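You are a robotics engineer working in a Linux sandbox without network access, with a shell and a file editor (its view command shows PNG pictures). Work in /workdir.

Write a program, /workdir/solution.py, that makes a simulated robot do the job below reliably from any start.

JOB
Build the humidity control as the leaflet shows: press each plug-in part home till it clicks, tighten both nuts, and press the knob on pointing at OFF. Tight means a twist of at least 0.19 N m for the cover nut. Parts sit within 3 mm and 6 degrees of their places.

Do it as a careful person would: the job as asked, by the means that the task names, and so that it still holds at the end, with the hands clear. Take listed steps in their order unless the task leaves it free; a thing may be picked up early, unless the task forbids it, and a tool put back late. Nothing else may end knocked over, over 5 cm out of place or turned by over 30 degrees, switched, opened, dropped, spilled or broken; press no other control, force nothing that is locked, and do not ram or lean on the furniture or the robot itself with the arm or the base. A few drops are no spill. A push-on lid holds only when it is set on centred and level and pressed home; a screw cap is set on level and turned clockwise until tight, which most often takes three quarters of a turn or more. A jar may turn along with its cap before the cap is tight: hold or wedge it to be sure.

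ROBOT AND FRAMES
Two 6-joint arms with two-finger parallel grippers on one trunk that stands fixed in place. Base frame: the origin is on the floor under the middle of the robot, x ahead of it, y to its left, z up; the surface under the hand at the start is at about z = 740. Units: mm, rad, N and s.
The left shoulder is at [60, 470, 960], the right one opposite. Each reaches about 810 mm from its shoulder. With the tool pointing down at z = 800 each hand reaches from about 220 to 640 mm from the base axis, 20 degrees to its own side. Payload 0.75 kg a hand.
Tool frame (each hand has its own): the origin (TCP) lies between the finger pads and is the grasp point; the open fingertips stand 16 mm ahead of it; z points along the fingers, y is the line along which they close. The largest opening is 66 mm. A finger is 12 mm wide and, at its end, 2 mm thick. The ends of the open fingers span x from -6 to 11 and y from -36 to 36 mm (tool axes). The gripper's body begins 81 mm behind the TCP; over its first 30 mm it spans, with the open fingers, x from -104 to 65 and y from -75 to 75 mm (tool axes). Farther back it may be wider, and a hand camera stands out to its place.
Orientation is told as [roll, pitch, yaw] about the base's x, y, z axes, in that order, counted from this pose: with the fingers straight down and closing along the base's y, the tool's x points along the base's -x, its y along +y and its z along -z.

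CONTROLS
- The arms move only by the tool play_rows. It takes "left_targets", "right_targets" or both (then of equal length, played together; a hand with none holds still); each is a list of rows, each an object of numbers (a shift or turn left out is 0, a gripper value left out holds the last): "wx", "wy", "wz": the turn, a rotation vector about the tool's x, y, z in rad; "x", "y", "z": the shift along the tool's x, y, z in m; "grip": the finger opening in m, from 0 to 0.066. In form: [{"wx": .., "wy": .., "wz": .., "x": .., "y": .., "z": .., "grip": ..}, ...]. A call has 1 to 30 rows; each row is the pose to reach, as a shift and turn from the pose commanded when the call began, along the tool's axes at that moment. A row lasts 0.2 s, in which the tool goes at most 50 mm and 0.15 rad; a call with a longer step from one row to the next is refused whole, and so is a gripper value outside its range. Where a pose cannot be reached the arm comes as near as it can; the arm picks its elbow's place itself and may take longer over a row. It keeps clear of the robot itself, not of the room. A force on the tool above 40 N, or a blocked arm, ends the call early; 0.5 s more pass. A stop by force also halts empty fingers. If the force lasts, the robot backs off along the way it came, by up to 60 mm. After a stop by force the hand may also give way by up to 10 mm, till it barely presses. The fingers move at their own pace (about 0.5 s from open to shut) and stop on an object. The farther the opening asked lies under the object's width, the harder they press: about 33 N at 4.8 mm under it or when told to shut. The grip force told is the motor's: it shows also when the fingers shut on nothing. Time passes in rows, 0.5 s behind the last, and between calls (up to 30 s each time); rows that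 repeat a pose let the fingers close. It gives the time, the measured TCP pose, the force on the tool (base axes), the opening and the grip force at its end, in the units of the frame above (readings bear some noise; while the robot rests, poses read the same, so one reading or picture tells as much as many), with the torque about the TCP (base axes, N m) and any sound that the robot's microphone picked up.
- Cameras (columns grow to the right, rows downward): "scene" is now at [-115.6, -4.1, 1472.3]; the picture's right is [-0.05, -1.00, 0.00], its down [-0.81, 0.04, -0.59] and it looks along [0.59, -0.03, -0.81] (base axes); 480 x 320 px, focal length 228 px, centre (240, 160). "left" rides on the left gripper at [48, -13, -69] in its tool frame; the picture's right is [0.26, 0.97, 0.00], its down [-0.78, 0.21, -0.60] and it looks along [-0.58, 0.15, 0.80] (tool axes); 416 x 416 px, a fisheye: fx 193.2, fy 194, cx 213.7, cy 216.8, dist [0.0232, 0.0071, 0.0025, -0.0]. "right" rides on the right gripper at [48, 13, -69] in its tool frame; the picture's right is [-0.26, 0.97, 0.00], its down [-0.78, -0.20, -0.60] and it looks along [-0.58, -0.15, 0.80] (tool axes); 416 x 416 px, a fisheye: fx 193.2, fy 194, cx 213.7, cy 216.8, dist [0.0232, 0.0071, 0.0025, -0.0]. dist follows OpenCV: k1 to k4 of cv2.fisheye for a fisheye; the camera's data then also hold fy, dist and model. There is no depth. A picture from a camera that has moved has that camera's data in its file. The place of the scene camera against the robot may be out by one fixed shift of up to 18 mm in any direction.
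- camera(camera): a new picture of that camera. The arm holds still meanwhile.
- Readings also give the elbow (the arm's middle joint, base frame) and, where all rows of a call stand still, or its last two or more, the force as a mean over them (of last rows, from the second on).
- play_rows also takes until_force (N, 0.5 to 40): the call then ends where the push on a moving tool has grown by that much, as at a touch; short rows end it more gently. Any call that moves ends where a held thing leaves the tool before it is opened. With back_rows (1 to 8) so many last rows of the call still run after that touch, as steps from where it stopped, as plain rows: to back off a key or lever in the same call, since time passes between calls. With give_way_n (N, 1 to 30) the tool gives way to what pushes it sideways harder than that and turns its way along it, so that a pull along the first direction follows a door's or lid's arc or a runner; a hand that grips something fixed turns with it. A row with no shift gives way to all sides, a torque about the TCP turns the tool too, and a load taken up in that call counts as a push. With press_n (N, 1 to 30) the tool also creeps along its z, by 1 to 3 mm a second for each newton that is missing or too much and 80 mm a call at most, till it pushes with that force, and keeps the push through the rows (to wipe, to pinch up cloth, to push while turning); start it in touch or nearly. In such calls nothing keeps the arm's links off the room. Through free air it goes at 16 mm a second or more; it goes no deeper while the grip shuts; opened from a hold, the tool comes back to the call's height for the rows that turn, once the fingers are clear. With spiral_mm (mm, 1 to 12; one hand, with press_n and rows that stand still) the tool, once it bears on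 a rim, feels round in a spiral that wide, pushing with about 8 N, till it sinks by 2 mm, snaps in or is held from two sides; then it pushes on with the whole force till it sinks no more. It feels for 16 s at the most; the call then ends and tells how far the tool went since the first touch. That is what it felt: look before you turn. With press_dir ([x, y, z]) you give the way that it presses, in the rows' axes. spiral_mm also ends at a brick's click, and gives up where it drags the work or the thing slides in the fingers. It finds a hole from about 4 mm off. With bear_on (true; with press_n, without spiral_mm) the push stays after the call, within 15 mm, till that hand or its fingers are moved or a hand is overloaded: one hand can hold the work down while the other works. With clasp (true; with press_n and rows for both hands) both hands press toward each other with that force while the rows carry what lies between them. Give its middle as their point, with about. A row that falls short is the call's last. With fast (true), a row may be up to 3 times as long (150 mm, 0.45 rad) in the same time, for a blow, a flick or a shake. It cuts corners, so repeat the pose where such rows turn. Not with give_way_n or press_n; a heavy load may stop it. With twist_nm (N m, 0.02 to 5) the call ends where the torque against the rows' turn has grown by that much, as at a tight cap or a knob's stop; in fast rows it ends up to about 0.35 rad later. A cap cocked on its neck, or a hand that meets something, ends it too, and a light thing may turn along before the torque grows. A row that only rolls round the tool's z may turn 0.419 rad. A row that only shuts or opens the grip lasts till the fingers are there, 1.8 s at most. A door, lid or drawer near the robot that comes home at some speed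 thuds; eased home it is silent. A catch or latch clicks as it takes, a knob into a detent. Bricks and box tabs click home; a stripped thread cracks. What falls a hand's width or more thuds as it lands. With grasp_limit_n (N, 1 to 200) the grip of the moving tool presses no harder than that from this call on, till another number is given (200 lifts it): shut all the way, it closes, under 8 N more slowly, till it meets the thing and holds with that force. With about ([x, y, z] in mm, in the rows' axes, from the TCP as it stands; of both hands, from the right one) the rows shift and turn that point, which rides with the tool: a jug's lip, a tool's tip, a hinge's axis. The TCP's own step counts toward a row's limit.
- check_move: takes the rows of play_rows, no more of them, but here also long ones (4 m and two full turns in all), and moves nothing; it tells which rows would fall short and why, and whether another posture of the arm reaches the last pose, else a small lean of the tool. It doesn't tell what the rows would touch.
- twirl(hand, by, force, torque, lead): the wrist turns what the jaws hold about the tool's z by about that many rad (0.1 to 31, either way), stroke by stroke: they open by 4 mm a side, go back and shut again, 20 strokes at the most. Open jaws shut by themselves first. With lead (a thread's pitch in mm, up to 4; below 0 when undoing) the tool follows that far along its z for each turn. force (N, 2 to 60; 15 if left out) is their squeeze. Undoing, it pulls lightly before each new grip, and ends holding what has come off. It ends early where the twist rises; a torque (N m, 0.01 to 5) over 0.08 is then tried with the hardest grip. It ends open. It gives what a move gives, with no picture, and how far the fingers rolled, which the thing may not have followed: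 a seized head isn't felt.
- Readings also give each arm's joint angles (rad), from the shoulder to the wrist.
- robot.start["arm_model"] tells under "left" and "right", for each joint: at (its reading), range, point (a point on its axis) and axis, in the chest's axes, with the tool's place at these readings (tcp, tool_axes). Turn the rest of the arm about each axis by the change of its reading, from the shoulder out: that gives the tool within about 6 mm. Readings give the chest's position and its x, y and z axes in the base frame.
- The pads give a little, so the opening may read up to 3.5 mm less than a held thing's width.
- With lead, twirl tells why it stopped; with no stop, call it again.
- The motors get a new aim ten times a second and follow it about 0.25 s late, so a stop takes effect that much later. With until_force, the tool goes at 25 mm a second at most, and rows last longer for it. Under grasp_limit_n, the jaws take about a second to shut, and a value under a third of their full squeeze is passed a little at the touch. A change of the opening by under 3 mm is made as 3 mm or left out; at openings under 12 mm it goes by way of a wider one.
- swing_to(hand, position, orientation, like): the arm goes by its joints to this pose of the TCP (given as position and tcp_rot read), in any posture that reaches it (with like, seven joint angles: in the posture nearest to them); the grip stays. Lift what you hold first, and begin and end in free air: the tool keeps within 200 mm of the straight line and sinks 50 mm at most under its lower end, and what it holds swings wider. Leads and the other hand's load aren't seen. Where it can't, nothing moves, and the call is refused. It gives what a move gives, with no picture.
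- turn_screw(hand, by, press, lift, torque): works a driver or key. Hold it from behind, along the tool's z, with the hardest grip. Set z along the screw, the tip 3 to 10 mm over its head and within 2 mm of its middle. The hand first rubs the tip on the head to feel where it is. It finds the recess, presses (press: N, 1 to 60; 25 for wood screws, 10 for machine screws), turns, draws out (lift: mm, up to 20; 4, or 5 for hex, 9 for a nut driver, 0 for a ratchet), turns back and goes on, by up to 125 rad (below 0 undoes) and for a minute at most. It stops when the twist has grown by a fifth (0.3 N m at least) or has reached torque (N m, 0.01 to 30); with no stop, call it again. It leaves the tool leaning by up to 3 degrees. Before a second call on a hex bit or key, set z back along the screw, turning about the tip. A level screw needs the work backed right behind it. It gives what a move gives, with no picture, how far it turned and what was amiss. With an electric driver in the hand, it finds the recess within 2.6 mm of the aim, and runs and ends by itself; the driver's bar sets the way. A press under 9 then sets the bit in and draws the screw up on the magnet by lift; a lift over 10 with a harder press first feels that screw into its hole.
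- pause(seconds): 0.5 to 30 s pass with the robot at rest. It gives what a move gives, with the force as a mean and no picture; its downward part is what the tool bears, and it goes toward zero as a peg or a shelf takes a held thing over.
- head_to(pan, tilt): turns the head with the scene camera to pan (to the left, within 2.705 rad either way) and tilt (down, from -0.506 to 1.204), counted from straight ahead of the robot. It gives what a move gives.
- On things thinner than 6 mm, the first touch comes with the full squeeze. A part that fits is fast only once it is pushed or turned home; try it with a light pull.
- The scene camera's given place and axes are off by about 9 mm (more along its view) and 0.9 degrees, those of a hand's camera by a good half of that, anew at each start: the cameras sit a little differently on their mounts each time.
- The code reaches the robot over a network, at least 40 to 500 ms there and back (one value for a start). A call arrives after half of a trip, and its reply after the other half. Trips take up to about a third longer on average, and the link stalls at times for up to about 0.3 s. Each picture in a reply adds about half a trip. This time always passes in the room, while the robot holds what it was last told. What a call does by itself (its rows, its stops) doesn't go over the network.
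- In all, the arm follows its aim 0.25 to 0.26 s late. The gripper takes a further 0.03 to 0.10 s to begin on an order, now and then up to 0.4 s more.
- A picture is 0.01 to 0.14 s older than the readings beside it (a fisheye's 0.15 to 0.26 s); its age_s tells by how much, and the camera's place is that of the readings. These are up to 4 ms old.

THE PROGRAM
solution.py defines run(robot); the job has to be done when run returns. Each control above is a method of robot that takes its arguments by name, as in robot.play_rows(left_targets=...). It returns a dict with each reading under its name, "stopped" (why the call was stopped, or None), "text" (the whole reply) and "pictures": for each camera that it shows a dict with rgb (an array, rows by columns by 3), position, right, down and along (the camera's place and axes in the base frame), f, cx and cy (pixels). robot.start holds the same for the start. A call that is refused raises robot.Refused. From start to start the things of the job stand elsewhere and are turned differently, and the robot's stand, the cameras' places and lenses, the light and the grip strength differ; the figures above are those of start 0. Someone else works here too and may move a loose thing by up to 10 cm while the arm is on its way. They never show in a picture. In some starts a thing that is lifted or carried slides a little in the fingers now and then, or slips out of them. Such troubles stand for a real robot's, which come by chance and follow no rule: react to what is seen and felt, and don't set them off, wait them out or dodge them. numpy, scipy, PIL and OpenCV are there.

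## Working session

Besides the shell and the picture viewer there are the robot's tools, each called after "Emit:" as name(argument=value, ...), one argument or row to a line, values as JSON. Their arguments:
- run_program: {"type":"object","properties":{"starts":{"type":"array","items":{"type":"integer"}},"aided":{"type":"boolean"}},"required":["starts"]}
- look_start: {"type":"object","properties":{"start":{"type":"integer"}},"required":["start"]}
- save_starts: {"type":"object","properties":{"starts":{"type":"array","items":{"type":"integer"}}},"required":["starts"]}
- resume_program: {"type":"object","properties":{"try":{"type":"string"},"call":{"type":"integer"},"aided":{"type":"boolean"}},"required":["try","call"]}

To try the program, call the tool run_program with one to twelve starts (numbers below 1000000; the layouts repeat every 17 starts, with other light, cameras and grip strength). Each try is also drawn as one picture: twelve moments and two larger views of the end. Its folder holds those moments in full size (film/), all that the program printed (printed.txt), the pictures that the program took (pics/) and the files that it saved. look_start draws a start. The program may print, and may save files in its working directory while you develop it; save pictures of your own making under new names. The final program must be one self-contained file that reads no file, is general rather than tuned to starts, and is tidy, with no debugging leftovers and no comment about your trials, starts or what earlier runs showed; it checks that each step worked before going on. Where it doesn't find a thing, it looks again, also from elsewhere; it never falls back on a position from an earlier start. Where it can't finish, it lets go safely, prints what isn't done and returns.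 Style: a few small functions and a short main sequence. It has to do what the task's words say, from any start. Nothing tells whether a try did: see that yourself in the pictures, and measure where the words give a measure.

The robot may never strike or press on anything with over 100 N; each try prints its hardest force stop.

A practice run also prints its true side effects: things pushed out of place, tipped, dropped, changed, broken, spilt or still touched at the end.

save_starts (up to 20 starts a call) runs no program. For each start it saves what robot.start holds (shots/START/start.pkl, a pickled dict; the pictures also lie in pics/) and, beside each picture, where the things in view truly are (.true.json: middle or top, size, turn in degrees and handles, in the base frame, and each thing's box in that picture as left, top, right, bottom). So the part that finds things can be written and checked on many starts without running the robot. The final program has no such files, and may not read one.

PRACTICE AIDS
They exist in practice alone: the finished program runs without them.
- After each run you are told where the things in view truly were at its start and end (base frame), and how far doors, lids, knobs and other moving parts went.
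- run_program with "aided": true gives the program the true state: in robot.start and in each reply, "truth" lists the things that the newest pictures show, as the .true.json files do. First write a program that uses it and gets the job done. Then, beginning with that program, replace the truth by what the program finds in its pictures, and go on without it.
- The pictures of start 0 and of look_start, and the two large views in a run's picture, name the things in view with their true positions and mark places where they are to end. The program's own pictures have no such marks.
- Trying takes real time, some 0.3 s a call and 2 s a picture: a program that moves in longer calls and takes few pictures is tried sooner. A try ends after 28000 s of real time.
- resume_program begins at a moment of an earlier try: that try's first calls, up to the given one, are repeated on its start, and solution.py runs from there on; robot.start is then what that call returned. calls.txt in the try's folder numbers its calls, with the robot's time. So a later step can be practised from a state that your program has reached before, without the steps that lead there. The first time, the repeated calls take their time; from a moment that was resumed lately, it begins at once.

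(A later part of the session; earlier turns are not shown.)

```bash
cd /workdir && cat src/c_vision.py src/e_arm.py
```

```text
# ---------------------------------------------------------------- pictures, and fitting shapes to their edges

class View:
    """A picture with its lens, the camera's pose, and what hides parts of it (in the camera's frame)."""

    def __init__(self, picture):
        self.rgb = np.float32(picture["rgb"])
        self.smooth = cv2.GaussianBlur(self.rgb, (0, 0), 0.6)
        self.focal = np.array([picture["f"], picture.get("fy", picture["f"])])
        self.centre = np.array([picture["cx"], picture["cy"]])
        self.dist = picture["dist"] if picture.get("model") == "fisheye" else None
        axes = np.array([picture["right"], picture["down"], picture["along"]]).T
        self.camera = pose(picture["position"], Rotation.from_matrix(axes).as_matrix())
        self.riders = []

    def _bulge(self, angle):
        return 1 + angle ** 2 * np.polyval(self.dist[::-1], angle ** 2)

    def project(self, points):
        local = apply(inverse(self.camera), points)
        if self.dist is None:
            scale = 1 / np.maximum(local[..., 2], 1e-3)
        else:
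            radius = np.maximum(np.hypot(local[..., 0], local[..., 1]), 1e-9)
            angle = np.arctan2(radius, local[..., 2])
            scale = angle * self._bulge(angle) / radius
        return self.centre + self.focal * local[..., :2] * scale[..., None]

    def rays(self, pixels):
        flat = (pixels - self.centre) / self.focal
        if self.dist is None:
            return unit(np.c_[flat, np.ones(len(flat))]) @ self.camera[:3, :3].T
        angle = radius = np.maximum(np.linalg.norm(flat, axis=1), 1e-9)
        for _ in range(5):
            angle = radius / self._bulge(angle)
        return np.c_[flat * (np.sin(angle) / radius)[:, None], np.cos(angle)] @ self.camera[:3, :3].T

    def shows(self, pixels, border=4):
        inside = np.all((pixels > border) & (pixels < np.array(self.rgb.shape[1::-1]) - 1 - border), -1)
        if self.dist is not None:
            inside &= np.linalg.norm(pixels - self.centre, axis=-1) < LENS_CIRCLE - border
        return inside

    def sees(self, point):
        """Whether a point is in the picture, and not behind the fingers."""
        pixel = self.project(point[None])
        return self.shows(pixel, 10)[0] and self.cast([], pixel)[0][0] > np.linalg.norm(point - self.camera[:3, 3]) - 2

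    def colours(self, pixels):
        return cv2.remap(self.smooth, np.float32(pixels), None, cv2.INTER_LINEAR, borderMode=cv2.BORDER_REPLICATE)

    def cast(self, things, pixels):
        things = things + [(shape, self.camera @ at) for shape, at in self.riders]
        return cast(things, self.camera[:3, 3], self.rays(pixels))


def lit(colour, normal):
    return colour * (0.5 + 0.5 * np.maximum(normal[:, 2:], -0.4))


def visible_edges(view, shape, at, others, spacing):
    """The edge points that should show: index, pixel, direction across, and the colour step to look for."""
    sight = shape.points - apply(inverse(at), view.camera[:3, 3])
    front_a, front_b = np.sum(sight * shape.normal_a, 1) < 0, np.sum(sight * shape.normal_b, 1) < 0
    index = np.flatnonzero(np.where(shape.rounded, front_a ^ front_b, front_a | front_b))
    pixels = view.project(apply(at, shape.points[index]))
    along = view.project(apply(at, shape.points[index] + shape.tangents[index])) - pixels
    keep = view.shows(pixels) & (shape.rank[index] * spacing < np.linalg.norm(along, axis=1))
    index, pixels, across = index[keep], pixels[keep], unit(along[keep]) @ [[0, 1], [-1, 0]]
    probes = np.vstack([pixels + across * offset for offset in (-0.7, 0.7, 0)])
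    depth, colour, normal, owner = (np.split(a, 3) for a in view.cast([(shape, at)] + others, probes))
    seen = depth[2] > np.linalg.norm(sight[index], axis=1) - 0.8
    seen &= np.all(np.isfinite(depth[:2]) | (not others), 0)
    before, after = (np.where(owner[k][:, None] < 0, BACKDROP, lit(colour[k], normal[k])) for k in (0, 1))
    same = np.all(colour[0] == colour[1], 1)
    seen &= ~same | (np.sum(normal[0] * normal[1], 1) < 0.8)
    either_way = same & (np.abs(normal[0][:, 2] - normal[1][:, 2]) < 0.4)
    mean = unit(before + after)
    step = after - before
    step = np.where(same[:, None], mean * np.where(np.sum(step * mean, 1, keepdims=True) < 0, -1, 1),
                    unit(step - 0.75 * mean * np.sum(step * mean, 1, keepdims=True)))
    return index[seen], pixels[seen], across[seen], step[seen], either_way[seen]


def edge_offsets(view, pixels, across, step, either_way, reach):
    """The three clearest colour steps across each edge point: how far off (px) and how clear (0 to 1)."""
    offsets = np.arange(-reach - 1, reach + 1.1, 0.5)
    line = pixels[:, None] + across[:, None] * offsets[:, None]
    beside = (across @ [[0, 1], [-1, 0]])[:, None]
    profile = np.einsum("nsc,nc->ns", sum(view.colours(line + k * beside) for k in (-1, 0, 1)) / 3, step)
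    slope = profile[:, 2:] - profile[:, :-2]
    slope = np.where(either_way[:, None], np.abs(slope), slope)
    left, middle, right = slope[:, :-2], slope[:, 1:-1], slope[:, 2:]
    peaks = np.where((middle > left) & (middle >= right) & view.shows(line[:, 2:-2], 2), np.maximum(middle, 0), 0)
    places = offsets[2:-2] + 0.25 * (right - left) / np.maximum(2 * middle - left - right, 1e-6)
    best = np.argsort(-peaks, 1)[:, :3 + int(reach) // 8]
    peaks = np.take_along_axis(peaks, best, 1)
    clear = peaks ** 2 / (peaks ** 2 + 3.0 ** 2 + 0.25 * peaks[:, :1] ** 2) * 1.25
    return np.where(peaks > 0, np.take_along_axis(places, best, 1), 0), clear


def edge_evidence(views, group, others, pivot, reach, spacing):
    """For the edge points of all views: their motion (px) per twist of the group, offsets and clearness."""
    found = []
    for view, (shape, at) in itertools.product(views, group):
        rest = others + [member for member in group if member[1] is not at]
        index, pixels, across, step, either_way = visible_edges(view, shape, at, rest, spacing)
        if len(index):
            points = apply(at, shape.points[index])
            slide = np.stack([np.sum((view.project(points + 0.01 * axis) - pixels) * across, 1) / 0.01
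                              for axis in (X, Y, Z)], 1)
            found.append((np.c_[slide, np.cross(points - pivot, slide)],
                          *edge_offsets(view, pixels, across, step, either_way, reach)))
    return [np.vstack(column) for column in zip(*found)]


def agreement(offsets, clear, moved, width):
    return clear * np.exp(-0.5 * ((offsets - moved[..., None]) / width) ** 2)


def best_guess(motion, offsets, clear, prior, drift, width):
    """The twist, of many drawn from the prior, under which most edge points fall on colour steps."""
    draws = np.random.default_rng(0).standard_normal((600, 6)) @ np.linalg.cholesky(np.linalg.inv(prior)).T
    draws[0] = drift
    some = slice(None, None, 1 + len(motion) // 400)
    votes = agreement(offsets[some], clear[some], (draws - drift) @ motion[some].T, width).max(2).sum(1)
    return draws[votes.argmax()] - drift


class Fit:
    """The small motion that best lays the edges of a group of (shape, pose) pairs on the views, and how well."""

    def __init__(self, views, group, others, prior, reach, pivot, spacing=2.5):
        self.motion, self.score, self.count, self.information = np.eye(4), 0.0, 0, np.zeros((6, 6))
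        drift = np.zeros(6)
        for r in [r for r in (reach, reach / 2, reach / 4, reach / 8) if r > 3.5] + [3, 2]:
            moved = [(shape, self.motion @ at) for shape, at in group]
            evidence = edge_evidence(views, moved, others, pivot + drift[:3], round(r), spacing)
            if not evidence:
                break
            twist = best_guess(*evidence, prior, drift, r / 5) if r == reach and r > 7 else np.zeros(6)
            twist = self._settle(*evidence, prior, drift, twist, np.geomspace(r / 2.5, max(r / 8, 0.6), 10))
            self.motion = twisted(self.motion, twist, pivot + drift[:3])
            drift = drift + twist
        self.pose = self.motion @ group[0][1]

    def _settle(self, motion, offsets, clear, prior, drift, twist, widths):
        for width in widths:
            moved = motion @ twist
            match = agreement(offsets, clear, moved, width)
            share = match / (match.sum(1, keepdims=True) + 0.3)
            trust = 1 / (max(width, 0.6) ** 2 * (1 + len(motion) / 150))
            self.information = trust * (motion.T * share.sum(1)) @ motion
            pull = trust * motion.T @ np.sum(share * (offsets - moved[:, None]), 1)
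            twist = twist + np.linalg.solve(self.information + prior, pull - prior @ (drift + twist))
        self.score, self.count = agreement(offsets, clear, motion @ twist, 0.8).max(1).mean(), len(motion)
        return twist


def locate(view, group, others, prior, reach, tries=1):
    """Set the view's camera to where the group's edges say it is."""
    expected, fits = view.camera, []
    draws = np.random.default_rng(1).multivariate_normal(np.zeros(6), np.linalg.inv(prior), tries)
    for draw in draws * (np.arange(tries) > 0)[:, None]:
        view.camera = twisted(expected, draw)
        fit = Fit([view], group, others, prior, reach, view.camera[:3, 3])
        fits.append((fit, inverse(fit.motion) @ view.camera))
        if fit.score > 0.6:
            break
    fit, camera = max(fits, key=lambda pair: pair[0].score)
    view.camera = camera if fit.score > 0.45 else expected
    return fit


# ---------------------------------------------------------------- moving an arm

class Setback(Exception):
    """A step did not go as planned."""


class Arm:
    """One arm. Its joints are soft and stick, so each is aimed past its goal."""

    def __init__(self, robot, name, kit):
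        self.robot, self.name, self.sign = robot, name, 1 if name == "right" else -1
        self.heard = ""
        self.read(robot.start)
        self.seat = inverse(forward(self.sign, self.joints)) @ View(robot.start["pictures"][name]).camera
        self.model = Calibration(self.sign, inverse(kit), self.seat)
        self.hand, self.drift = Hand(self.seat[:3, 3]), np.eye(4)
        self.aim = self.joints
        self.load = self.hold = self.first_hold = self.width = None

    @property
    def tool(self):
        return self.drift @ self.model.tool(self.joints)

    @property
    def shoulder(self):
        return apply(self.model.base, (60, -470 * self.sign, 960))

    def joints_for(self, tools):
        return self.model.joints(inverse(self.drift) @ tools)

    def read(self, reply):
        self.reply, self.opening = reply, reply[self.name + "_opening"]
        self.heard += reply.get("heard", "")
        self.force = np.array(reply.get(self.name + "_mean force", reply[self.name + "_contact_force"]))
        self.joints = np.delete(reply[self.name + "_joint angles"], 2)
        axes = Rotation.from_euler("xyz", reply[self.name + "_tcp_rot"]).as_matrix() * (-1, 1, -1)
        self.refine(pose(reply[self.name + "_position"], axes), 0.0005)

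    def order(self, control, **arguments):
        try:
            self.read(control(**arguments))
        except self.robot.Refused as refusal:
            raise Setback(f"the {self.name} arm refused: {refusal}") from None

    def refine(self, tool, joint_error):
        """Sharpen the coarse joint readings with the reading of the tool's pose."""
        slopes = jacobian(self.sign, self.joints)
        pulls = slopes.T @ spread(0.1, 0.07)
        miss = difference(tool, forward(self.sign, self.joints))
        self.joints = self.joints + np.linalg.solve(pulls @ slopes + np.eye(6) / joint_error ** 2, pulls @ miss)

    def play(self, aims, grips=None, **options):
        """Play rows of aimed joint angles, each with a finger opening if grips are given."""
        for first in range(0, len(aims), 30):
            batch = np.array(aims[first:first + 30])
            steps = inverse(forward(self.sign, self.aim)) @ forward(self.sign, batch)
            table = np.c_[steps[:, :3, 3] / 1000, turn_vector(steps[:, :3, :3])]
            if grips is not None:
                table = np.c_[table, np.clip(np.broadcast_to(grips, len(aims))[first:first + 30], 0, 66) / 1000]
            rows = [dict(zip(("x", "y", "z", "wx", "wy", "wz", "grip"), row)) for row in table.tolist()]
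            self.order(self.robot.play_rows, **{self.name + "_targets": rows}, **options)
            self.aim = batch[-1]
            if self.reply["stopped"]:
                self.aim = self.joints
                raise Setback(f"the {self.name} arm was stopped: {self.reply['stopped']}")
            if "out of reach" in self.reply["text"]:
                self.resume()
                raise Setback(f"the {self.name} arm fell short")

    def between(self, start, end, pace):
        """Joint angles up to the end, so that the tool goes at most pace mm, or 1/300 of that in rad, a row."""
        tools = forward(self.sign, np.linspace(start, end, 21))
        mm, degrees = distance(tools[1:], tools[:-1])
        count = int(np.ceil(20 * max(mm.max(), 300 * np.radians(degrees.max()), 1e-6) / pace))
        return list(np.linspace(start, end, count + 1)[1:])

    def strain(self, joints, force):
        """How far the joints give when the load is pushed straight down with that force."""
        slopes = jacobian(self.sign, joints)
        lever = forward(self.sign, joints)[:3, :3] @ self.hold[:3, 3]
        return -force * (slopes[2] + np.cross(lever, Z) @ slopes[3:]) / 1000 / STIFFNESS

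    def leads(self, joints):
        """How far the aim has to lie ahead of each joint, at the least, to move it backward and forward."""
        out = np.hypot(*(forward(self.sign, joints)[:2, 3] - (60, -470 * self.sign))) / 700
        friction = np.array([[-3, -36 * out, -11, -3, -6, -3], [2, -10 * out, -4, 2, 0, 2]]) / 1000
        return friction + (self.strain(joints, -self.load.weight) if self.load else 0)

    def sweep(self, route, pace=36, grip=None, **options):
        """Go briskly through a list of joint angles."""
        aims = [self.aim] + [np.minimum(joints + self.leads(joints).mean(0), HIGHEST - 0.002) for joints in route]
        self.play([row for a, b in zip(aims, aims[1:]) for row in self.between(a, b, pace)], grip, **options)

    def resume(self):
        """Aim the arm at where it is, by its joints, so that its aim is known exactly again."""
        aim = np.minimum(self.joints + self.leads(self.joints).mean(0), HIGHEST - 0.002)
        tool = forward(self.sign, aim)
        angles = Rotation.from_matrix(tool[:3, :3] * (-1, 1, -1)).as_euler("xyz")
        self.order(self.robot.swing_to, hand=self.name, position=tool[:3, 3].tolist(), orientation=angles.tolist(),
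                   like=np.insert(aim, 2, 0).tolist())
        self.aim = aim

    def way_to(self, tool):
        """The joint motion toward a pose nearby; small errors are left to the joints that stick least."""
        size = np.abs(difference(tool, self.tool) * (1, 1, 1, 200, 200, 200)).max()
        damping, way = np.diag(((0.002 + 0.003 * size) * np.array([1, 1, 0.7, 2, 2, 2])) ** -2), np.zeros(6)
        base_axes = np.kron(np.eye(2), self.model.base[:3, :3])
        for _ in range(3):
            slopes = base_axes @ jacobian(self.sign, self.joints + way + self.model.offsets)
            pulls = slopes.T @ spread((0.25, 0.25, 0.6), 0.4)
            miss = difference(tool, self.drift @ self.model.tool(self.joints + way))
            way = way + np.linalg.solve(pulls @ slopes + damping, pulls @ miss - damping @ way)
        return way

    def step(self, tool, pace=4, grip=None):
        """Go slowly to a pose nearby."""
        way, lead = self.way_to(tool), self.aim - self.joints
        if slack(self.joints + way) < -0.1:
            raise Setback(f"the {self.name} arm cannot reach there")
        behind, ahead = self.leads(self.joints)
        lead = np.select([way < -0.001, way > 0.001], [np.minimum(lead, behind), np.maximum(lead, ahead)], lead)
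        aims = np.minimum(self.between(self.joints + lead, self.joints + way + lead, pace), HIGHEST - 0.002)
        self.play(self.between(self.aim, aims[0], 30) + list(aims[1:]), grip)

    def settle(self, tool, within=1.0, tries=4, leeway=1):
        """Step to a pose till it is within so many mm and degrees, and in height within leeway times as many mm.
        Returns whether it came close."""
        for steps in range(tries + 3):
            miss = difference(tool, self.tool) * (1, 1, 1 / leeway, 57, 57, 57)
            error = np.linalg.norm(miss.reshape(2, 3), axis=1).max() / within
            blocked = steps and miss[2] < 0 and self.force[2] > 14
            if error < (1 if steps < tries else 2.5) or blocked or steps == tries + 2:
                return error < 2.5
            self.step(tool)

    def push(self, force, tool=None):
        """Push the load straight down with that force, from where it is or from a pose of the tool nearby."""
        way = self.strain(self.joints, force) + (0 if tool is None else self.way_to(tool))
        leads = self.leads(self.joints)
        lead = np.select([way < -0.005, way > 0.005], leads, leads.mean(0))
        aim = np.minimum(self.joints + way + lead, HIGHEST - 0.002)
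        self.play(self.between(self.aim, aim, 4 if 0 < force < 5 else 10) + [aim] * 4)

    def pull_out(self):
        """Lift the load by the depth of a pocket, giving way sideways where it binds. Returns whether it came up."""
        clear = self.tool[2, 3] + FOOT + 1
        for _ in range(6):
            level = self.tool[2, 3]
            self.step(shifted(self.tool, 4.5 * Z))
            for _ in range(3):
                if self.tool[2, 3] < level + 2 and np.hypot(*self.force[:2]) > 5:
                    relief = 0.5 * self.force[:2] @ jacobian(self.sign, self.joints)[:2] / 1000 / STIFFNESS
                    self.play([np.minimum(self.aim + relief, HIGHEST - 0.002)] * 3)
            if self.tool[2, 3] > clear:
                return True
        return False

    def seek(self, width):
        """Bear down lightly and feel round for a hole."""
        down = -forward(self.sign, self.aim)[2, :3]
        with contextlib.suppress(Setback):
            self.play([self.aim] * 3, press_n=8, press_dir=down.tolist(), spiral_mm=width)
        self.resume()

    def grip(self, opening, force=200):
        self.play([self.aim] * 2, opening, grasp_limit_n=force)
```

```bash
cd /workdir && cat dev/h.py dev/x25.py dev/x27.py; cat src/f_parts.py; ls runs | tail -30
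```

```text
"experiment harness"
import sys; sys.path.insert(0,'/workdir/dev')
from n import *
import n as N, os
def tofile(): sys.stdout=open('log.txt','w',buffering=1)
class Tap:
    def __init__(s,robot,n0=0): s._r=robot; s.n=n0; s.start=robot.start; s.Refused=robot.Refused; s.log=[]; s.verbose=False
    def __getattr__(s,name):
        if name.startswith('_'): raise AttributeError(name)
        f=getattr(s._r,name)
        def g(*a,**k):
            try: r=f(*a,**k)
            except s.Refused as e: print('REFUSED',name,e); raise
            s.n+=1
            extra={a:b for a,b in r.items() if not a.startswith(('left_','right_','chest','head','stop','left joints','right joints')) and a not in('text','time','pictures','truth','taken')}
            if extra or r['stopped']: print(f'   #{s.n}',(r['stopped'] or '').replace('; the commanded pose is now the measured one','').replace('stopped in ',''),str(extra).replace('tool went since the first touch','went'),r.get('left_mean force') if 'left_targets' in k else r.get('right_mean force'))
            if 'truth' in r: s.truth=r['truth']
            return r
        return g
    def __getstate__(s): return {}
def checkpoint(b,name,**more):
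    pickle.dump((b,b.robot.n,more),open(f'ck_{name}.pkl','wb')); print('CK',name,'call',b.robot.n)
def restore(robot,path):
    b,n,more=pickle.load(open('/workdir/runs/'+path,'rb')); t=Tap(robot,n); b.robot=t
    for a in b.arms:
        m=a.model
        if m.prior.ndim==1: m.prior=np.diag(m.prior); m.first_values=np.zeros(18)
    for a in b.arms: a.robot=t; a.heard=""; a.hand=Hand(a.seat[:3,3]); a.force=np.zeros(3)
    pcb,pl,cover,nuts,knob=all_parts(); new={p.name:p for p in [pcb,*pl,cover,*nuts,knob]}
    for p in b.parts:
        if p.name in new: p.__dict__={**new[p.name].__dict__,**{k:v for k,v in p.__dict__.items() if k in('pose','information','fitted','misses')}}
    b.case.shape=case_shape()
    return b,more
def show(b,arm,tag='',goal=None):
    r=arm.reply; s=f"{tag} #{b.robot.n} t{r['time']:.0f} tcp{arm.tool[:3,3].round(1)} e{((arm.joints-arm.aim)*1e3).round().astype(int)} F{np.array(r[arm.name+'_contact_force']).round()} M{np.array(r[arm.name+'_wrist_torque']).round(2)} op{arm.opening}"
    if goal is not None: s+=f" err{(difference(arm.tool,goal)*[1,1,1,57.3,57.3,57.3]).round(1)}"
    print(s)
def tw(a,b): return (difference(a,b)*[1,1,1,57.3,57.3,57.3]).round(2)
def snap(b,view,name,things=None):
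    im=draw(view,things if things is not None else [(p.shape,p.pose) for p in b.parts if p.pose is not None],2,sp=4)
    cv2.imwrite(f'my_{name}.png',im[:,:,::-1])
def truth_poses(b,st,views):
    "rough poses from the saved truth, sharpened by fits"
    T=truth(st); names={'red fuse':'red fuse','purple fuse':'purple fuse','sensor':'humidity sensor','knob':'control knob','cover':'control cover'}
    for p in [b.cover]+b.plug_ins+b.nuts+[b.knob]:
        n=names.get(p.name) or ('plug-in relay' if 'relay' in p.name else 'cover nut' if 'nut' in p.name else p.name.replace('plug','terminal plug'))
        if not T.get(n): continue
        t=T[n].pop(0); c=np.array(t['centre'])-kit_of(st); best=[]
        vs=[v for v in views if v.shows(v.project(c[None]),20)[0] and v.cast([],v.project(c[None]))[3][0]<0]
        vs=sorted(vs,key=lambda v:np.linalg.norm(v.camera[:3,3]-c))[:4]
        for r in [X*np.radians(t['tilt']),Y*np.radians(t['tilt'])][:1+(t['tilt']>0)]:
            for a in range(0,360,90 if p.name!='knob' else 20):
                R=turn(Z*np.radians(t['yaw']+a))@turn(r); f=Fit(vs,[(p.shape,pose(c-R@p.middle,R))],b.things(p),spread(1,4),4,c); best.append((f.score,a,f.pose))
        s,a,p.pose=max(best,key=lambda b:b[0]); print(p.name,round(s,2),len(vs),(p.centre-c).round(1),end='; ')
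    print()

def trace(b):
    old=N.Arm.step
    def step(self,tool,*a,**k):
        q0=self.joints; way=self.way_to(tool); old(self,tool,*a,**k)
        print('    step way',(way*1e3).round().astype(int),'miss',((self.joints-q0-way)*1e3).round(1),'err',tw(self.tool,tool).round(1),'lead',((self.aim-self.joints)*1e3).round().astype(int))
    N.Arm.step=step

def zoom(b,view,name,part,half=35):
    th=[(part.shape,part.pose)]+[(p.shape,p.pose) for p in (b.pcb,) if p is not part]
    cv2.imwrite(f'my_{name}.png',overlay(view,th,part.centre,half if part.small else 130,400)[:,:,::-1])
def watch(b):
    "prints and snaps round the main actions"
    B=N.Bench; A=N.Arm
    ch,cf,pr,st,gr=B.check_hold,B.confirm,A.seek,A.settle,A.grip
    seen=[]; fh,rf=B.fit_hold,B.refit
    def fit_hold(s,arm,view,*a):
        f=fh(s,arm,view,*a); seen.append((view,f.score)); return f
    def refit(s,part,views,*a):
        r=rf(s,part,views,*a)
        for v in views: v.score=round(float(r),2)
        return r
    B.fit_hold,B.refit=fit_hold,refit
    def check_hold(s,arm):
        h0=arm.hold; p=arm.load; seen.clear()
        try: ch(s,arm)
        finally:
            v=seen[0][0] if seen else None
            if v is not None: print(f' #{s.robot.n} hold',np.round([x[1] for x in seen[:2]],2),v.placed,tw(arm.hold,h0).round(1),'drift',tw(arm.tool,arm.model.tool(arm.joints)).round(1)[:3]); zoom(s,v,f'{s.robot.n:04}h',p)
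    def confirm(s,part,view,*a,**k):
        p0=part.pose
        try: return cf(s,part,view,*a,**k)
        finally:
            if part.pose is not None: print(f' #{s.robot.n} confirm',part.name,getattr(view,'score',0),view.placed,tw(part.pose,p0).round(1)); zoom(s,view,f'{s.robot.n:04}c',part)
    def press(s,*a,**k):
        t0=s.tool; r=pr(s,*a,**k); print(f' #{s.robot.n} seek',a,k,'went',tw(s.tool,t0).round(1),'load at',(s.tool@s.hold)[:3,3].round(1) if s.load else ''); return r
    def settle(s,tool,*a,**k):
        n=s.robot.n; r=st(s,tool,*a,**k); print(f' #{s.robot.n} settled in',s.robot.n-n,tw(s.tool,tool).round(1)); return r
    def grip(s,*a,**k):
        t0=s.tool; r=gr(s,*a,**k); print(f' #{s.robot.n} grip',np.round(a,1),s.opening,'moved',tw(s.tool,t0).round(1)[:3]); return r
    pu=A.push
    def push(s,f,*a):
        t0=s.tool
        try: pu(s,f,*a)
        finally: print(f' #{s.robot.n} push',round(f),s.force.round(),'went',tw(s.tool,t0).round(1),'at',(s.tool@s.hold)[:3,3].round(1),'j4',(s.aim-s.joints)[3:5].round(3))
    A.push=push
    pl,rc=N.plan,B.recognise
    def plan(arms,p,*a,**k):
        r=pl(arms,p,*a,**k)
        if r is None: print(f'#{b.robot.n} PLAN',p.name,'NONE',p.centre.round()); return r
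        arm,g,o,to,ok=r; print(f'#{b.robot.n} PLAN',p.name,arm.name,'held' if arm.load else p.centre.round(),'tilts',tilt(p.pose@g).round(),tilt(to@g).round(),'pinch',apply(g,(3.7,0,13.5)).round(),g[:3,1].round(1),'cam up',(to@g)[2,0].round(1),'o',round(o),'sl',slack(arm.model.joints(to@g)).round(2),ok or to[:3,3].round()); return r
    def recognise(s,parts,views,*a):
        rc(s,parts,views,*a); print(f'#{s.robot.n} FOUND',len(views),'views',[(p.name,None if p.pose is None else p.centre.round().tolist()) for p in parts] if len(parts)<3 else [p.name for p in parts if p.pose is None])
    N.plan,B.recognise=plan,recognise
    B.check_hold,B.confirm,A.seek,A.settle,A.grip=check_hold,confirm,press,settle,grip

def survey_of(st):
    d=glob.glob(f'/workdir/runs/0[01][78]_start{st}/survey.pkl')[0]; V=[]
    for p in pickle.load(open(d,'rb')): v=View(p); v.riders=p['riders']; v.placed=True; V.append(v)
    b,_=restore(type('R',(),dict(start=None,Refused=Exception))(),d[len('/workdir/runs/'):].replace('survey.pkl','ck_survey.pkl'))
    for p in b.parts[2:]: p.pose=None
    b.pcb.pose,b.case.pose=pose(STAND_PLACE),pose(CASE_PLACE)
    return b,V

def instrument(b):
    watch(b); ps,st,vf=N.persist,N.stroke,N.verify
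    def persist(bench,part,move):
        r=ps(bench,part,move)
        if move is not N.make_reachable or part is bench.knob:
            print('TIME',round(max(a.reply['time'] for a in bench.arms)),end=' '); checkpoint(bench,'ready' if move is N.make_reachable else part.name.replace(' ','_'))
        return r
    def stroke(arm,path,**k):
        e=tw(arm.tool,arm.model.tool(path[0])); r=st(arm,path,**k); print(f' #{arm.robot.n} stroke from',e[:3].round(1),len(path),r); return r
    def verify(bench,part):
        try: return vf(bench,part)
        finally: print(f'#{bench.robot.n} VERIFY',part.name,tw(part.pose,part.seat).round(1))
    N.persist,N.stroke,N.verify=persist,stroke,verify
def full(robot):
    tofile(); B=N.Bench
    class Bench2:
        def __new__(c,r): N.Bench=B; b=B(r); instrument(b); return b
    N.Bench=Bench2; N.run(Tap(robot))
def carry_on(robot,path):
    tofile(); b,_=restore(robot,path); instrument(b); ps=N.persist; started=[]
    def persist(bench,part,move):
        if move is N.make_reachable: return True
        name=path.split('ck_')[1][:-4]
        if name=='ready': started.append(1)
        if started: return ps(bench,part,move)
        if name==part.name.replace(' ','_'): started.append(1)
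        return True
    B=N.Bench
    def once(r): N.Bench=B; return b
    N.persist=persist; N.Bench=once; N.run(robot)
_instrument=instrument
def instrument(b):
    _instrument(b); pl=N.pointer_light
    def pointer_light(at,views):
        r=pl(at,views)
        if r[1] and len(views)==1: print(f' #{b.robot.n} pointer {r[1]:.2f}')
        return r
    N.pointer_light=pointer_light

_instrument2=instrument
def instrument(b):
    _instrument2(b); mt,fo,po=N.Bench.match,N.Calibration.follow,N.Arm.pull_out
    def match(s,arm,view,pushed):
        t=time.process_time(); f,push=mt(s,arm,view,pushed); print(f' #{s.robot.n} match{"2" if pushed else ""} {f.score:.2f} {f.count}',*([(push*[1,1,1,57,57,57]).round(1),f'{time.process_time()-t:.1f}s'] if pushed else [])); return f,push
    def follow(s,push):
        if s.sign>0: print(f'#{b.robot.n} FOLLOW',(push*[1,1,1,57,57,57]).round(1))
        fo(s,push)
    def pull_out(s):
        n,t0=s.robot.n,s.tool; r=po(s); print(f' #{s.robot.n} pull_out',r,s.robot.n-n,tw(s.tool,t0).round(1)); return r
    N.Bench.match,N.Calibration.follow,N.Arm.pull_out=match,follow,pull_out
from h import *
import h
_i=h.instrument
def instrument(b):
    _i(b); B=N.Bench; ch=B.check_hold
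    names={'red fuse':'red fuse','purple fuse':'purple fuse','sensor':'humidity sensor','knob':'control knob','cover':'control cover','circuit board':'circuit board'}
    def check_hold(s,arm):
        p=arm.load
        try: ch(s,arm)
        finally:
            T=getattr(s.robot,'truth',None)
            if T:
                T=T['things'] if isinstance(T,dict) else T
                n=names.get(p.name) or ('plug-in relay' if 'relay' in p.name else 'cover nut' if 'nut' in p.name else p.name.replace('plug','terminal plug'))
                ref=[t for t in T if t['name']=='circuit board'] if s.pcb.fitted else []
                if ref: s.origin=np.array(ref[0]['centre'])-(45,0,48)
                o=getattr(s,'origin',None); c=[t for t in T if t['name']==n]
                if c and o is not None:
                    t=min(c,key=lambda t:np.linalg.norm(t['centre']-o-p.centre))
                    print(f" #{s.robot.n} true-est",(t['centre']-o-p.centre).round(1),'tilt',t['tilt'],round(float(180-tilt(p.pose))),'yaw',t['yaw'],round(float(np.degrees(np.arctan2(-p.pose[1,1],-p.pose[0,1])))))
    B.check_hold=check_hold
h.instrument=instrument
def run(robot): full(robot)
"the old lift, so that the board is dragged; then the new matching"
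from x25 import *
def run(robot):
    def old(s): s.step(shifted(s.tool,12*Z)); return True
    N.Arm.pull_out=old
    ps=N.persist
    def persist(b,part,move): return False if part is b.cover else ps(b,part,move)
    N.persist=persist
    carry_on(robot,'048_start369/ck_second_relay.pkl')


# ---------------------------------------------------------------- the parts, and the ways to hold them

def grasps(pinches, leans):
    """Tool poses, widths and costs for (closing axis, width, point, cost) pinches, leaning about that axis."""
    tools, widths, costs = [], [], []
    for closing, width, point, cost in pinches:
        down = -X if abs(closing[2]) > 0.5 else -Z
        along = about(closing, np.radians(leans)) @ down
        axes = np.stack([np.cross(closing, along), np.broadcast_to(closing, along.shape), along], -1)
        tools += list(pose(point - axes @ PINCH, axes))
        widths, costs = widths + [width] * len(leans), costs + [cost] * len(leans)
    return np.array(tools), np.array(widths), np.array(costs)


def round_pinches(diameter, height, cost=0.0, count=24):
    return [(axes[:, 0], diameter, Z * height, cost) for axes in about(Z, np.arange(count) * 2 * np.pi / count)]


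class Part:
    """A part: its shape and colour, how it can be held and can lie, where it belongs, and where it is."""

    def __init__(self, name, shape, colour, ways, rests, twins, seat, rise=45, weight=0.0):
        self.name, self.shape, self.colour, self.rise, self.weight = name, shape, colour, rise, weight
        self.grasps, self.widths, self.costs = ways
        self.middle = (shape.corners.min(0) + shape.corners.max(0)) / 2
        self.size = np.ptp(shape.corners, axis=0)
        self.small = bool(self.size.max() < 50)
        self.round = self.small and twins != 2
        self.rests = turn(np.radians(rests))
        self.twins = pose(axes=about(Z, np.arange(twins) * 2 * np.pi / twins))
        self.skin = skin(shape.solids[:2], 3 if self.small else 6)
        self.underside = self.skin[self.skin[:, 2] < 2]
        self.facets = shape.facets(self.size.max() / 7 if self.small else 12)
        self.seat, self.pose, self.information, self.fitted = pose(CASE_PLACE) @ seat, None, None, False
        self.misses, self.taken_from = [], None

    @property
    def centre(self):
        return apply(self.pose, self.middle)

    def flipped(self, at):
        return at @ pose(2 * self.middle * (0, 1, 1), turn(X * np.pi))

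    def is_seated(self, above=2.5):
        """Whether the part is at its seat, or at most so far above it."""
        miss = difference(self.pose, self.seat @ self.twins)
        askew = np.linalg.norm(miss[:, 3:] * (1, 1, len(self.twins) < 3), axis=1).min()
        return np.hypot(*miss[0, :2]) < 2.5 and -2.5 < miss[0, 2] < above and askew < np.radians(5.5)

    def is_in_pocket(self):
        """Whether a plug-in part stands on its foot, as in a pocket or a socket."""
        return len(self.twins) == 2 and self.pose[2, 2] > 0.9

    def face(self, direction):
        """The normal of the part's side that is nearest to a direction, both in its own frame."""
        flat = len(self.twins) == 2 or abs(direction[2]) > 0.7
        return unit(direction * (np.abs(direction) == np.abs(direction).max() if flat else (1, 1, 0)))

    def squeezed(self, hold):
        """The pose in the tool's frame that the part takes when the fingers shut on it."""
        hold = twisted(hold, np.r_[0, 0, 0, np.cross(hold[:3, :3] @ self.face(hold[1, :3]), Y)], PINCH)
        return shifted(hold, -Y * apply(hold, self.middle)[1])

    def resting(self, axes, x, y, level):
        """Poses with these axes, the middle over x and y and the lowest corner at that level."""
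        place = -axes @ self.middle + (x, y, 0)
        place[..., 2] = level - (axes[..., 2, :] @ self.shape.corners.T).min(-1)
        return pose(place, axes)


def plug_in(name, size, colour, socket):
    depth, width, height = size
    spots = [(Y, width, X * off, abs(off) / 5)
             for off in (0, 2.5, -2.5, 6, -6, 9.5, -9.5) if abs(off) < max(depth / 2 - 4, 3)]
    spots += [(X, depth, Y * off, 0.3 + abs(off) / 5) for off in (0, 6, -6) if size == RELAY or not off]
    pinches = [(side * axis, across, Z * level + off, cost + extra) for side in (-1, 1)
               for axis, across, off, cost in spots for level, extra in ((height - 10, 0), (height - 5, 0.6))]
    pinches += [(side * Z, height, Z * height / 2, 1) for side in (-1, 1)]
    rests = [(0, 0, 0), (0, 90, 0), (90, 0, 0), (180, 0, 0)]
    return Part(name, plug_in_shape(size, colour), colour, grasps(pinches, np.arange(-180, 180, 5)), rests, 2,
                pose((*socket, PCB_LEVEL + SOCKET_FLOOR)))


def ceiling(points):
    """Points under the cover, raised to its inside and left out where it has holes."""
    inside = np.all(np.abs(points[:, :2]) < (64, 99), 1, keepdims=True)
    from_holes = np.hypot(points[:, :1], points[:, 1:2] - (0, *STUDS)).min(1)
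    return (points + inside * Z * (COVER_TOP - 3))[from_holes > 8]


def all_parts():
    upright, leans = [(0, 0, 0)], np.arange(-80, 81, 5)
    pinches = [pinch for size in ((22, 7, 0), (22, 11, 1), (6, 32, 1), (6, 52, 2)) for pinch in round_pinches(*size)]
    pcb = Part("circuit board", pcb_shape(), BOARD_GREEN, grasps(pinches, leans), upright, 1, pose(Z * PCB_LEVEL),
               rise=70, weight=0.6)
    pinches = round_pinches(48.6, 56.5) + round_pinches(48.6, 59, 2.5)
    cover = Part("cover", cover_shape(), WHITE, grasps(pinches, leans), upright, 1, pose(Z * COVER_LEVEL),
                 rise=90, weight=2.3)
    nuts = [Part(f"{side} nut", nut_shape(), BRASS, grasps(round_pinches(24.7, 8), np.arange(-180, 180, 10)),
                 upright + [(90, 0, 0), (180, 0, 0)], 24, pose((0, y, COVER_LEVEL + COVER_TOP)))
            for side, y in zip(("left", "right"), STUDS)]
    knob = Part("knob", knob_shape(), SLATE, grasps(round_pinches(31.2, 11), np.arange(-180, 180, 10)),
                upright + [(90, 0, 0), (180, 0, 0)], 1, pose(Z * (COVER_LEVEL + KNOB_LEVEL)))
    knob.costs += 4 * (knob.grasps[:, 2, :3] @ unit(np.array([44, 0, -74])) < 0.55)  # the camera has to see the pointer
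    cover.underside = ceiling(cover.underside)
    return pcb, [plug_in(*row) for row in PLUG_INS], cover, nuts, knob
046_start219
046_start220
047_start341
047_start342
047_start343
047_start344
047_start345
047_start346
047_start347
047_start348
047_start350
047_start352
047_start354
047_start355
048_start341
048_start345
048_start346
048_start352
048_start357
048_start358
048_start362
048_start366
048_start368
048_start369
048_start370
048_start373
049_start369
050_start369
051_start369
052_start369
```

```bash
cd /workdir && cat dev/lg.sh; grep -n -E "hold|true-est|PLAN|:|snap" runs/052_start369/log.txt | cut -c1-170 | sed -n 1,140p
```

```text
#!/bin/bash
awk -v a=$2 -v b=$3 '{ if (match($0,/#[0-9]+/)) n=substr($0,RSTART+1,RLENGTH-1)+0; if (n>=a && n<=b) print }' /workdir/runs/$1/log.txt | sed -E 's/ +/ /g; s/\. / /g; s/\.\]/]/g; s/\[ /[/g; s/ \]/]/g; s/ j4 .*//; s/np.float(64|32)//g; s/\((left|right) hand\)//' | cut -c1-${4:-150}
1:circuit board: done
2:red fuse: done
3:purple fuse: done
4:sensor: done
5:first relay: done
6:second relay: done
7:#458 PLAN green plug left [ -95. -200.   13.] tilts 45.0 45.0 pinch [-0.  0. 16.] [ 1. -0. -0.] cam up 0.7 o 22 sl 0.49 True
13:   #469 row 6 (left hand): the force on the tool passed its limit at 40 N (the readings are from after the stop) {} None
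14:green plug: the left arm was stopped: stopped in row 6 (left hand): the force on the tool passed its limit at 40 N (the readings are from after the stop); the commande
15:   #472 row 4 (left hand): the force on the tool passed its limit at 40 N (the readings are from after the stop) {} None
19: #473 hold [0.6  0.79] True [ 2.4  1.7  4.1 -1.7  7.1 -1.5] drift [-0.  -0.  -0.5]
20: #473 true-est [0.6 2.9 4.3] tilt 0 5 yaw -90.0 90
21:#473 PLAN green plug left held tilts 42.0 38.0 pinch [-1. -3. 18.] [ 1.  0. -0.] cam up 0.6 o 21 sl 0.47 True
22:   #474 row 5 (left hand): the force on the tool passed its limit at 40 N (the readings are from after the stop) {} None
23:green plug: the left arm was stopped: stopped in row 5 (left hand): the force on the tool passed its limit at 40 N (the readings are from after the stop); the commande
27: #478 hold [0.73 0.75] True [-0.1 -0.2  0.  -0.  -0.1  0.6] drift [-0.1  0.  -1.2]
28: #478 true-est [-1.2  3.6  4.9] tilt 1 4 yaw -91.0 90
29:#478 PLAN green plug left held tilts 41.0 38.0 pinch [-1. -3. 18.] [ 1.  0. -0.] cam up 0.6 o 21 sl 0.47 True
31: #482 hold [0.72 0.74] True [-0.  -0.5 -0.3  0.7 -0.4  0.9] drift [ 1.2 -0.3  3.8]
32: #482 true-est [ 0.4  1.9 -0.5] tilt 4 2 yaw -91.0 89
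37: #488 hold [0.58 0.58] True [-0.3 -0.1  0.   0.3 -0.3 -1. ] drift [-0.3 -0.3 -0.5]
38: #488 true-est [2.4 2.3 3.8] tilt 4 1 yaw -90.0 91
50: #505 hold [0.57 0.64] True [ 0.1  0.   0.2  0.1 -0.4 -0.3] drift [ 0.2  0.6 -0.4]
51: #505 true-est [2.2 1.5 4.9] tilt 5 1 yaw -91.0 90
63: #522 hold [0.56 0.73] True [-0.7  1.  -0.4 -1.1 -3.6 -1.6] drift [ 0.   0.3 -0.3]
64: #522 true-est [3.1 2.7 4.8] tilt 9 4 yaw -91.0 91
76: #538 hold [0.62 0.65] True [ 0.9  0.6 -0.6 -1.3  3.   0. ] drift [-0.1  0.6 -0.8]
77: #538 true-est [1.9 1.9 5.7] tilt 3 3 yaw -92.0 89
89: #551 hold [0.71 0.59] True [-0.1 -0.4  0.3  1.  -0.  -0.1] drift [-0.4  0.6 -0.8]
90: #551 true-est [1.5 1.9 5.5] tilt 5 1 yaw -91.0 91
102: #565 hold [0.62 0.64] True [-0.8  0.3  0.1 -0.3  0.1  0.2] drift [-0.7  1.  -1.2]
103: #565 true-est [1.8 1.1 7.7] tilt 3 0 yaw -92.0 90
115: #582 hold [0.65 0.55] True [ 1.  -0.2 -0.6  0.2  0.4 -0.2] drift [-0.7  1.  -0.5]
116: #582 true-est [2.  1.6 5.8] tilt 3 1 yaw -92.0 90
126:green plug: the green plug did not go in
128: #599 hold [0.64 0.56] True [-0.6  0.1  0.4 -0.4 -2.8  0.7] drift [-0.6  0.2 -0.6]
129: #599 true-est [2.  2.8 5.7] tilt 11 5 yaw -92.0 89
130:#599 PLAN green plug left held tilts 37.0 42.0 pinch [-1. -3. 18.] [ 1.   0.  -0.1] cam up 0.7 o 21 sl 0.47 True
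132: #603 hold [0.71 0.75] True [ 0.  -0.1  0.3  0.4  0.3 -0.2] drift [-0.7  0.2  1.3]
133: #603 true-est [2.4 3.  4.4] tilt 7 1 yaw -91.0 90
138: #608 hold [0.74 0.72] True [-0.5  0.2  0.2  0.  -0.6 -0.6] drift [-0.6 -0.1 -0.3]
139: #608 true-est [2.1 3.1 5.6] tilt 7 1 yaw -91.0 91
151: #623 hold [0.65 0.6 ] True [ 0.7 -0.2 -0.9  0.3  1.9  0.3] drift [-0.6  0.5 -1.2]
152: #623 true-est [2.1 2.5 6.4] tilt 3 2 yaw -92.0 90
164: #640 hold [0.64 0.68] True [ 0.5 -0.2  0.2  0.3  0.2  0. ] drift [-1.1  0.2 -0.3]
165: #640 true-est [2.5 4.  6. ] tilt 6 0 yaw -92.0 90
177: #656 hold [0.46 0.53] True [-1.6  0.1 -0.2 -0.4 -0.3  1.1] drift [-0.7  0.6 -1. ]
178: #656 true-est [2.2 2.4 7.6] tilt 2 1 yaw -93.0 88
190: #673 hold [0.66 0.7 ] True [ 0.6  0.2 -0.2 -0.3  0.1 -0.9] drift [-1.   0.6 -0.5]
191: #673 true-est [2.6 2.9 7.1] tilt 2 0 yaw -92.0 90
198: #684 hold [0.66 0.7 ] True [ 0.2 -0.1  0.1  0.3  0.4  0.3] drift [-1.1 -0.6 -0.1]
199: #684 true-est [3.2 3.8 7.6] tilt 3 1 yaw -92.0 90
211: #699 hold [0.49 0.54] True [-0.5  0.8  0.  -1.8  0.3 -0.3] drift [-0.9  0.4 -1. ]
212: #699 true-est [3.8 2.2 9.2] tilt 2 2 yaw -92.0 89
217:green plug: the green plug did not go in
219: #711 hold [0.48 0.63] True [ 2.6 -1.4 -2.9  1.6  1.2  1.2] drift [-0.6  0.6 -0.6]
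220: #711 true-est [2.8 2.3 4.5] tilt 4 2 yaw -91.0 90
221:#711 PLAN green plug left held tilts 38.0 39.0 pinch [-1. -1. 14.] [ 1.  0. -0.] cam up 0.6 o 21 sl 0.64 [-45. 295.   0.]
223: #716 hold [0.7  0.71] True [ 0.3 -0.2 -0.3 -0.2  0.3 -0.1] drift [1.  0.1 1.8]
224: #716 true-est [3.3 3.2 1.4] tilt 2 1 yaw 59.0 -120
227: #718 hold [0.74 0.76] True [ 0.1 -0.1  0.   0.2  0.2  0.2] drift [0.1 0.9 0.7]
228: #718 true-est [4.1 1.8 3.1] tilt 3 0 yaw 59.0 -120
234:#725 PLAN green plug left [-45. 291.  13.] tilts 10.0 10.0 pinch [ 0. -0. 16.] [ 0.  1. -0.] cam up 0.2 o 37 sl 0.47 True
241: #737 hold [0.79 0.81] True [-1.3  0.1 -1.9  0.2 -0.4 -0.1] drift [ 0.1 -0.2 -0.6]
242: #737 true-est [3.6 2.7 1.8] tilt 1 1 yaw 59.0 -120
243:#737 PLAN green plug left held tilts 11.0 10.0 pinch [-1. -0. 14.] [0. 1. 0.] cam up 0.2 o 36 sl 0.47 True
245: #741 hold [0.55 0.55] True [ 0.2  0.1  0.6  0.   1.5 -0.2] drift [-0.8  0.4  1.6]
246: #741 true-est [1.9 2.1 1.1] tilt 1 2 yaw -91.0 90
251: #750 hold [0.54 0.54] True [ 0.8  0.2  0.2 -0.6  2.1 -0. ] drift [ 0.2 -0.3 -0.5]
252: #750 true-est [1.3 2.3 3.1] tilt 2 3 yaw -91.0 90
264: #765 hold [0.41 0.42] True [ 2.2  0.3  0.8 -0.5 -2.3  0.2] drift [-0.9  0.5 -1.8]
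265: #765 true-est [-0.5  1.4  4.4] tilt 4 2 yaw -91.0 90
277: #781 hold [0.5  0.47] True [-1.3 -0.2 -0.1  0.6 -2.5 -0.2] drift [-0.5  0.3 -1. ]
278: #781 true-est [-0.4  1.   3.9] tilt 1 2 yaw -91.0 91
290: #795 hold [0.48 0.5 ] True [ 0.6  0.1 -0.1 -0.4  1.   0.4] drift [ 0.6  0.3 -1.5]
291: #795 true-est [-1.5  0.9  4.9] tilt 1 1 yaw -91.0 89
303: #811 hold [0.45 0.49] True [-0.3  0.   0.1  0.1 -0.4  0.1] drift [ 1.2 -0.5  0.8]
304: #811 true-est [-1.2  2.5  2.9] tilt 1 0 yaw -91.0 90
316: #826 hold [0.39 0.47] True [0. 0. 0. 0. 0. 0.] drift [ 0.4  1.1 -1.4]
317: #826 true-est [-0.7  0.2  4.8] tilt 1 0 yaw -91.0 90
329: #841 hold [0.43 0.43] True [ 1.2  0.2  0.4 -0.1  2.6  0. ] drift [ 0.6 -0.4 -0.6]
330: #841 true-est [-2.1  1.6  4.1] tilt 1 3 yaw -91.0 90
337:   #851 row 6 (left hand): the force on the tool passed its limit at 40 N (the readings are from after the stop) {} [1.73, -2.32, 38.2]
341:green plug: the green plug did not go in
343: #859 hold [0.58 0.59] True [-3.8 -0.2 -1.9 -0.3 -2.5 -0.3] drift [-0.3  0.4 -2.2]
344: #859 true-est [2.7 0.6 4.6] tilt 2 2 yaw -90.0 90
345:#859 PLAN green plug left held tilts 8.0 11.0 pinch [-2. -0. 14.] [-0.  1. -0.] cam up 0.2 o 36 sl 0.23 True
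347: #864 hold [0.71 0.72] True [ 0.4 -0.2 -0.2  0.5  0.5 -0.4] drift [-0.4  0.1  0.4]
348: #864 true-est [1.2 0.2 1.8] tilt 0 1 yaw 89.0 -90
353: #871 hold [0.68 0.7 ] True [ 1.2 -0.2  0.1  0.2  2.6 -0.1] drift [-0.3  0.   0.3]
354: #871 true-est [0.9 0.4 1.6] tilt 0 3 yaw 89.0 -90
359:   #878  {'heard': 'snap'} [-1.82, 1.22, 18.19]
364:green plug: done
365:#883 PLAN orange plug left [-126.  -75.    6.] tilts 45.0 45.0 pinch [ 0. -0. 16.] [-0. -1.  0.] cam up 0.7 o 37 sl 0.46 True
371: #899 hold [0.8  0.81] True [-0.6 -0.2  0.1  0.5  1.1 -0.3] drift [ 0.2 -0.2 -0.7]
372: #899 true-est [-2.8  4.3  0.4] tilt 90 90 yaw -119.0 62
373:#899 PLAN orange plug left held tilts 45.0 44.0 pinch [ 1. -0. 17.] [-0. -1.  0.] cam up 0.7 o 36 sl 0.47 True
375: #904 hold [0.82 0.82] True [-0.1  0.3 -0.2 -0.8 -0.9 -0.2] drift [-0.8 -0.2  1.6]
376: #904 true-est [ 0.2  2.2 -0.6] tilt 1 1 yaw 89.0 -90
381: #908 hold [0.83 0.83] True [-0.3 -0.5 -0.5  1.1 -1.2  0.6] drift [-0.1  0.4  0.7]
382: #908 true-est [0.3 1.3 0.7] tilt 1 2 yaw 89.0 -90
388:   #915  {'heard': 'snap'} [1.14, -1.53, 22.63]
393:orange plug: done
394:#920 PLAN blue plug right [-131. -271.    7.] tilts 40.0 50.0 pinch [ 0.  0. 16.] [-0. -1. -0.] cam up 0.8 o 37 sl 0.2 True
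400: #938 hold [0.66 0.56] True [-2.9 -0.5 -0.7 -0.1 -1.2 -0.1] drift [ 0.2 -0.1  0.2]
401: #938 true-est [-5.1  3.2  0.2] tilt 90 91 yaw 63.0 -115
402:#938 PLAN blue plug right held tilts 40.0 51.0 pinch [ 2. -1. 19.] [ 0. -1. -0.] cam up 0.8 o 36 sl 0.21 True
404: #942 hold [0.82 0.83] True [ 0.8  0.6 -1.2 -0.4  0.6  0. ] drift [ 0.   0.1 -0.2]
405: #942 true-est [-0.3  0.8 -0.2] tilt 1 1 yaw 89.0 -90
410: #947 hold [0.33 0.74] True [-0.2 -0.4 -0.1  0.8 -0.3  0.5] drift [ 0.1 -0.1 -1.1]
411: #947 true-est [-0.8  0.9  1.8] tilt 0 0 yaw 89.0 -90
416:   #956  {'heard': 'snap'} [1.0, 2.77, 17.22]
421:blue plug: done
422:#961 PLAN grey plug right [-127. -144.    6.] tilts 30.0 60.0 pinch [-2.  0. 16.] [-0.  1.  0.] cam up -0.9 o 37 sl 0.29 True
428: #974 hold [0.81 0.81] True [-0.7  0.1 -1.6 -1.   1.   0.1] drift [-0.4 -0.3 -1.4]
429: #974 true-est [-3.   3.3  1.4] tilt 91 92 yaw 118.0 -61
430:#974 PLAN grey plug right held tilts 31.0 61.0 pinch [-0.  0. 15.] [ 0.  1. -0.] cam up -0.9 o 36 sl 0.27 True
432: #978 hold [0.63 0.63] True [-0.6 -0.3  1.2  0.4 -0.9  0.5] drift [ 1.2 -0.9 -0.2]
433: #978 true-est [-4.   1.4  0.3] tilt 1 1 yaw 88.0 -90
439: #985 hold [0.64 0.65] True [ 0.  -0.1 -0.   0.5  0.2 -0.2] drift [1.2 0.1 1. ]
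440: #985 true-est [-4.6  0.9 -1.2] tilt 1 1 yaw 89.0 -90
451: #999 hold [0.6 0.6] True [-0.1 -0.2  0.1  0.3 -0.3 -0. ] drift [ 1.2 -1.1 -0.7]
452: #999 true-est [-5.1  2.2  0.6] tilt 0 1 yaw 89.0 -91
465: #1014 hold [0.59 0.59] True [ 0.7  0.1 -0.8 -0.3  2.  -0.6] drift [ 0.4 -0.6 -1.5]
466: #1014 true-est [-4.2  0.6  1.5] tilt 0 3 yaw 89.0 -90
477: #1028 hold [0.66 0.67] True [-0.5 -0.1  0.4  0.4 -0.9  0.7] drift [ 0.6 -0.9 -0.9]
478: #1028 true-est [-5.5  1.3  0.7] tilt 2 1 yaw 88.0 -91
491: #1044 hold [0.63 0.63] True [-0.2  0.1  0.1 -0.3 -0.6 -0.1] drift [ 0.4 -0.4 -0.6]
492: #1044 true-est [-5.   1.2  1.1] tilt 1 1 yaw 89.0 -90
505: #1061 hold [0.64 0.64] True [-0.  -0.2  0.   0.3 -0.1 -0.1] drift [ 0.5 -0.8 -0.6]
506: #1061 true-est [-4.1  1.6  0.8] tilt 2 1 yaw 88.0 -91
519: #1077 hold [0.62 0.62] True [-0.4  0.1  0.5 -0.6 -1.5 -0.1] drift [ 0.4 -0.3 -0.2]
520: #1077 true-est [-3.9  1.4  0.6] tilt 3 1 yaw 89.0 -90
530:grey plug: the grey plug did not go in
532: #1094 hold [0.59 0.59] True [ 0.4 -0.1 -0.4  0.2  1.5 -0.2] drift [ 0.3  0.  -0.8]
533: #1094 true-est [-4.1  0.1  2.1] tilt 1 3 yaw 88.0 -90
534:#1094 PLAN grey plug right held tilts 57.0 60.0 pinch [-2.  1. 15.] [ 0.  1. -0.] cam up -0.9 o 36 sl 0.28 True
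536: #1098 hold [0.59 0.58] True [-0.2 -0.1  0.2  0.2 -0.7  0.3] drift [ 0.3 -1.1  0.7]
537: #1098 true-est [-3.8  1.5  0.1] tilt 2 1 yaw 89.0 -90
543: #1103 hold [0.61 0.62] True [-0.4  0.   0.2  0.  -1.2 -0.4] drift [ 0.2 -0.4 -0.2]
```

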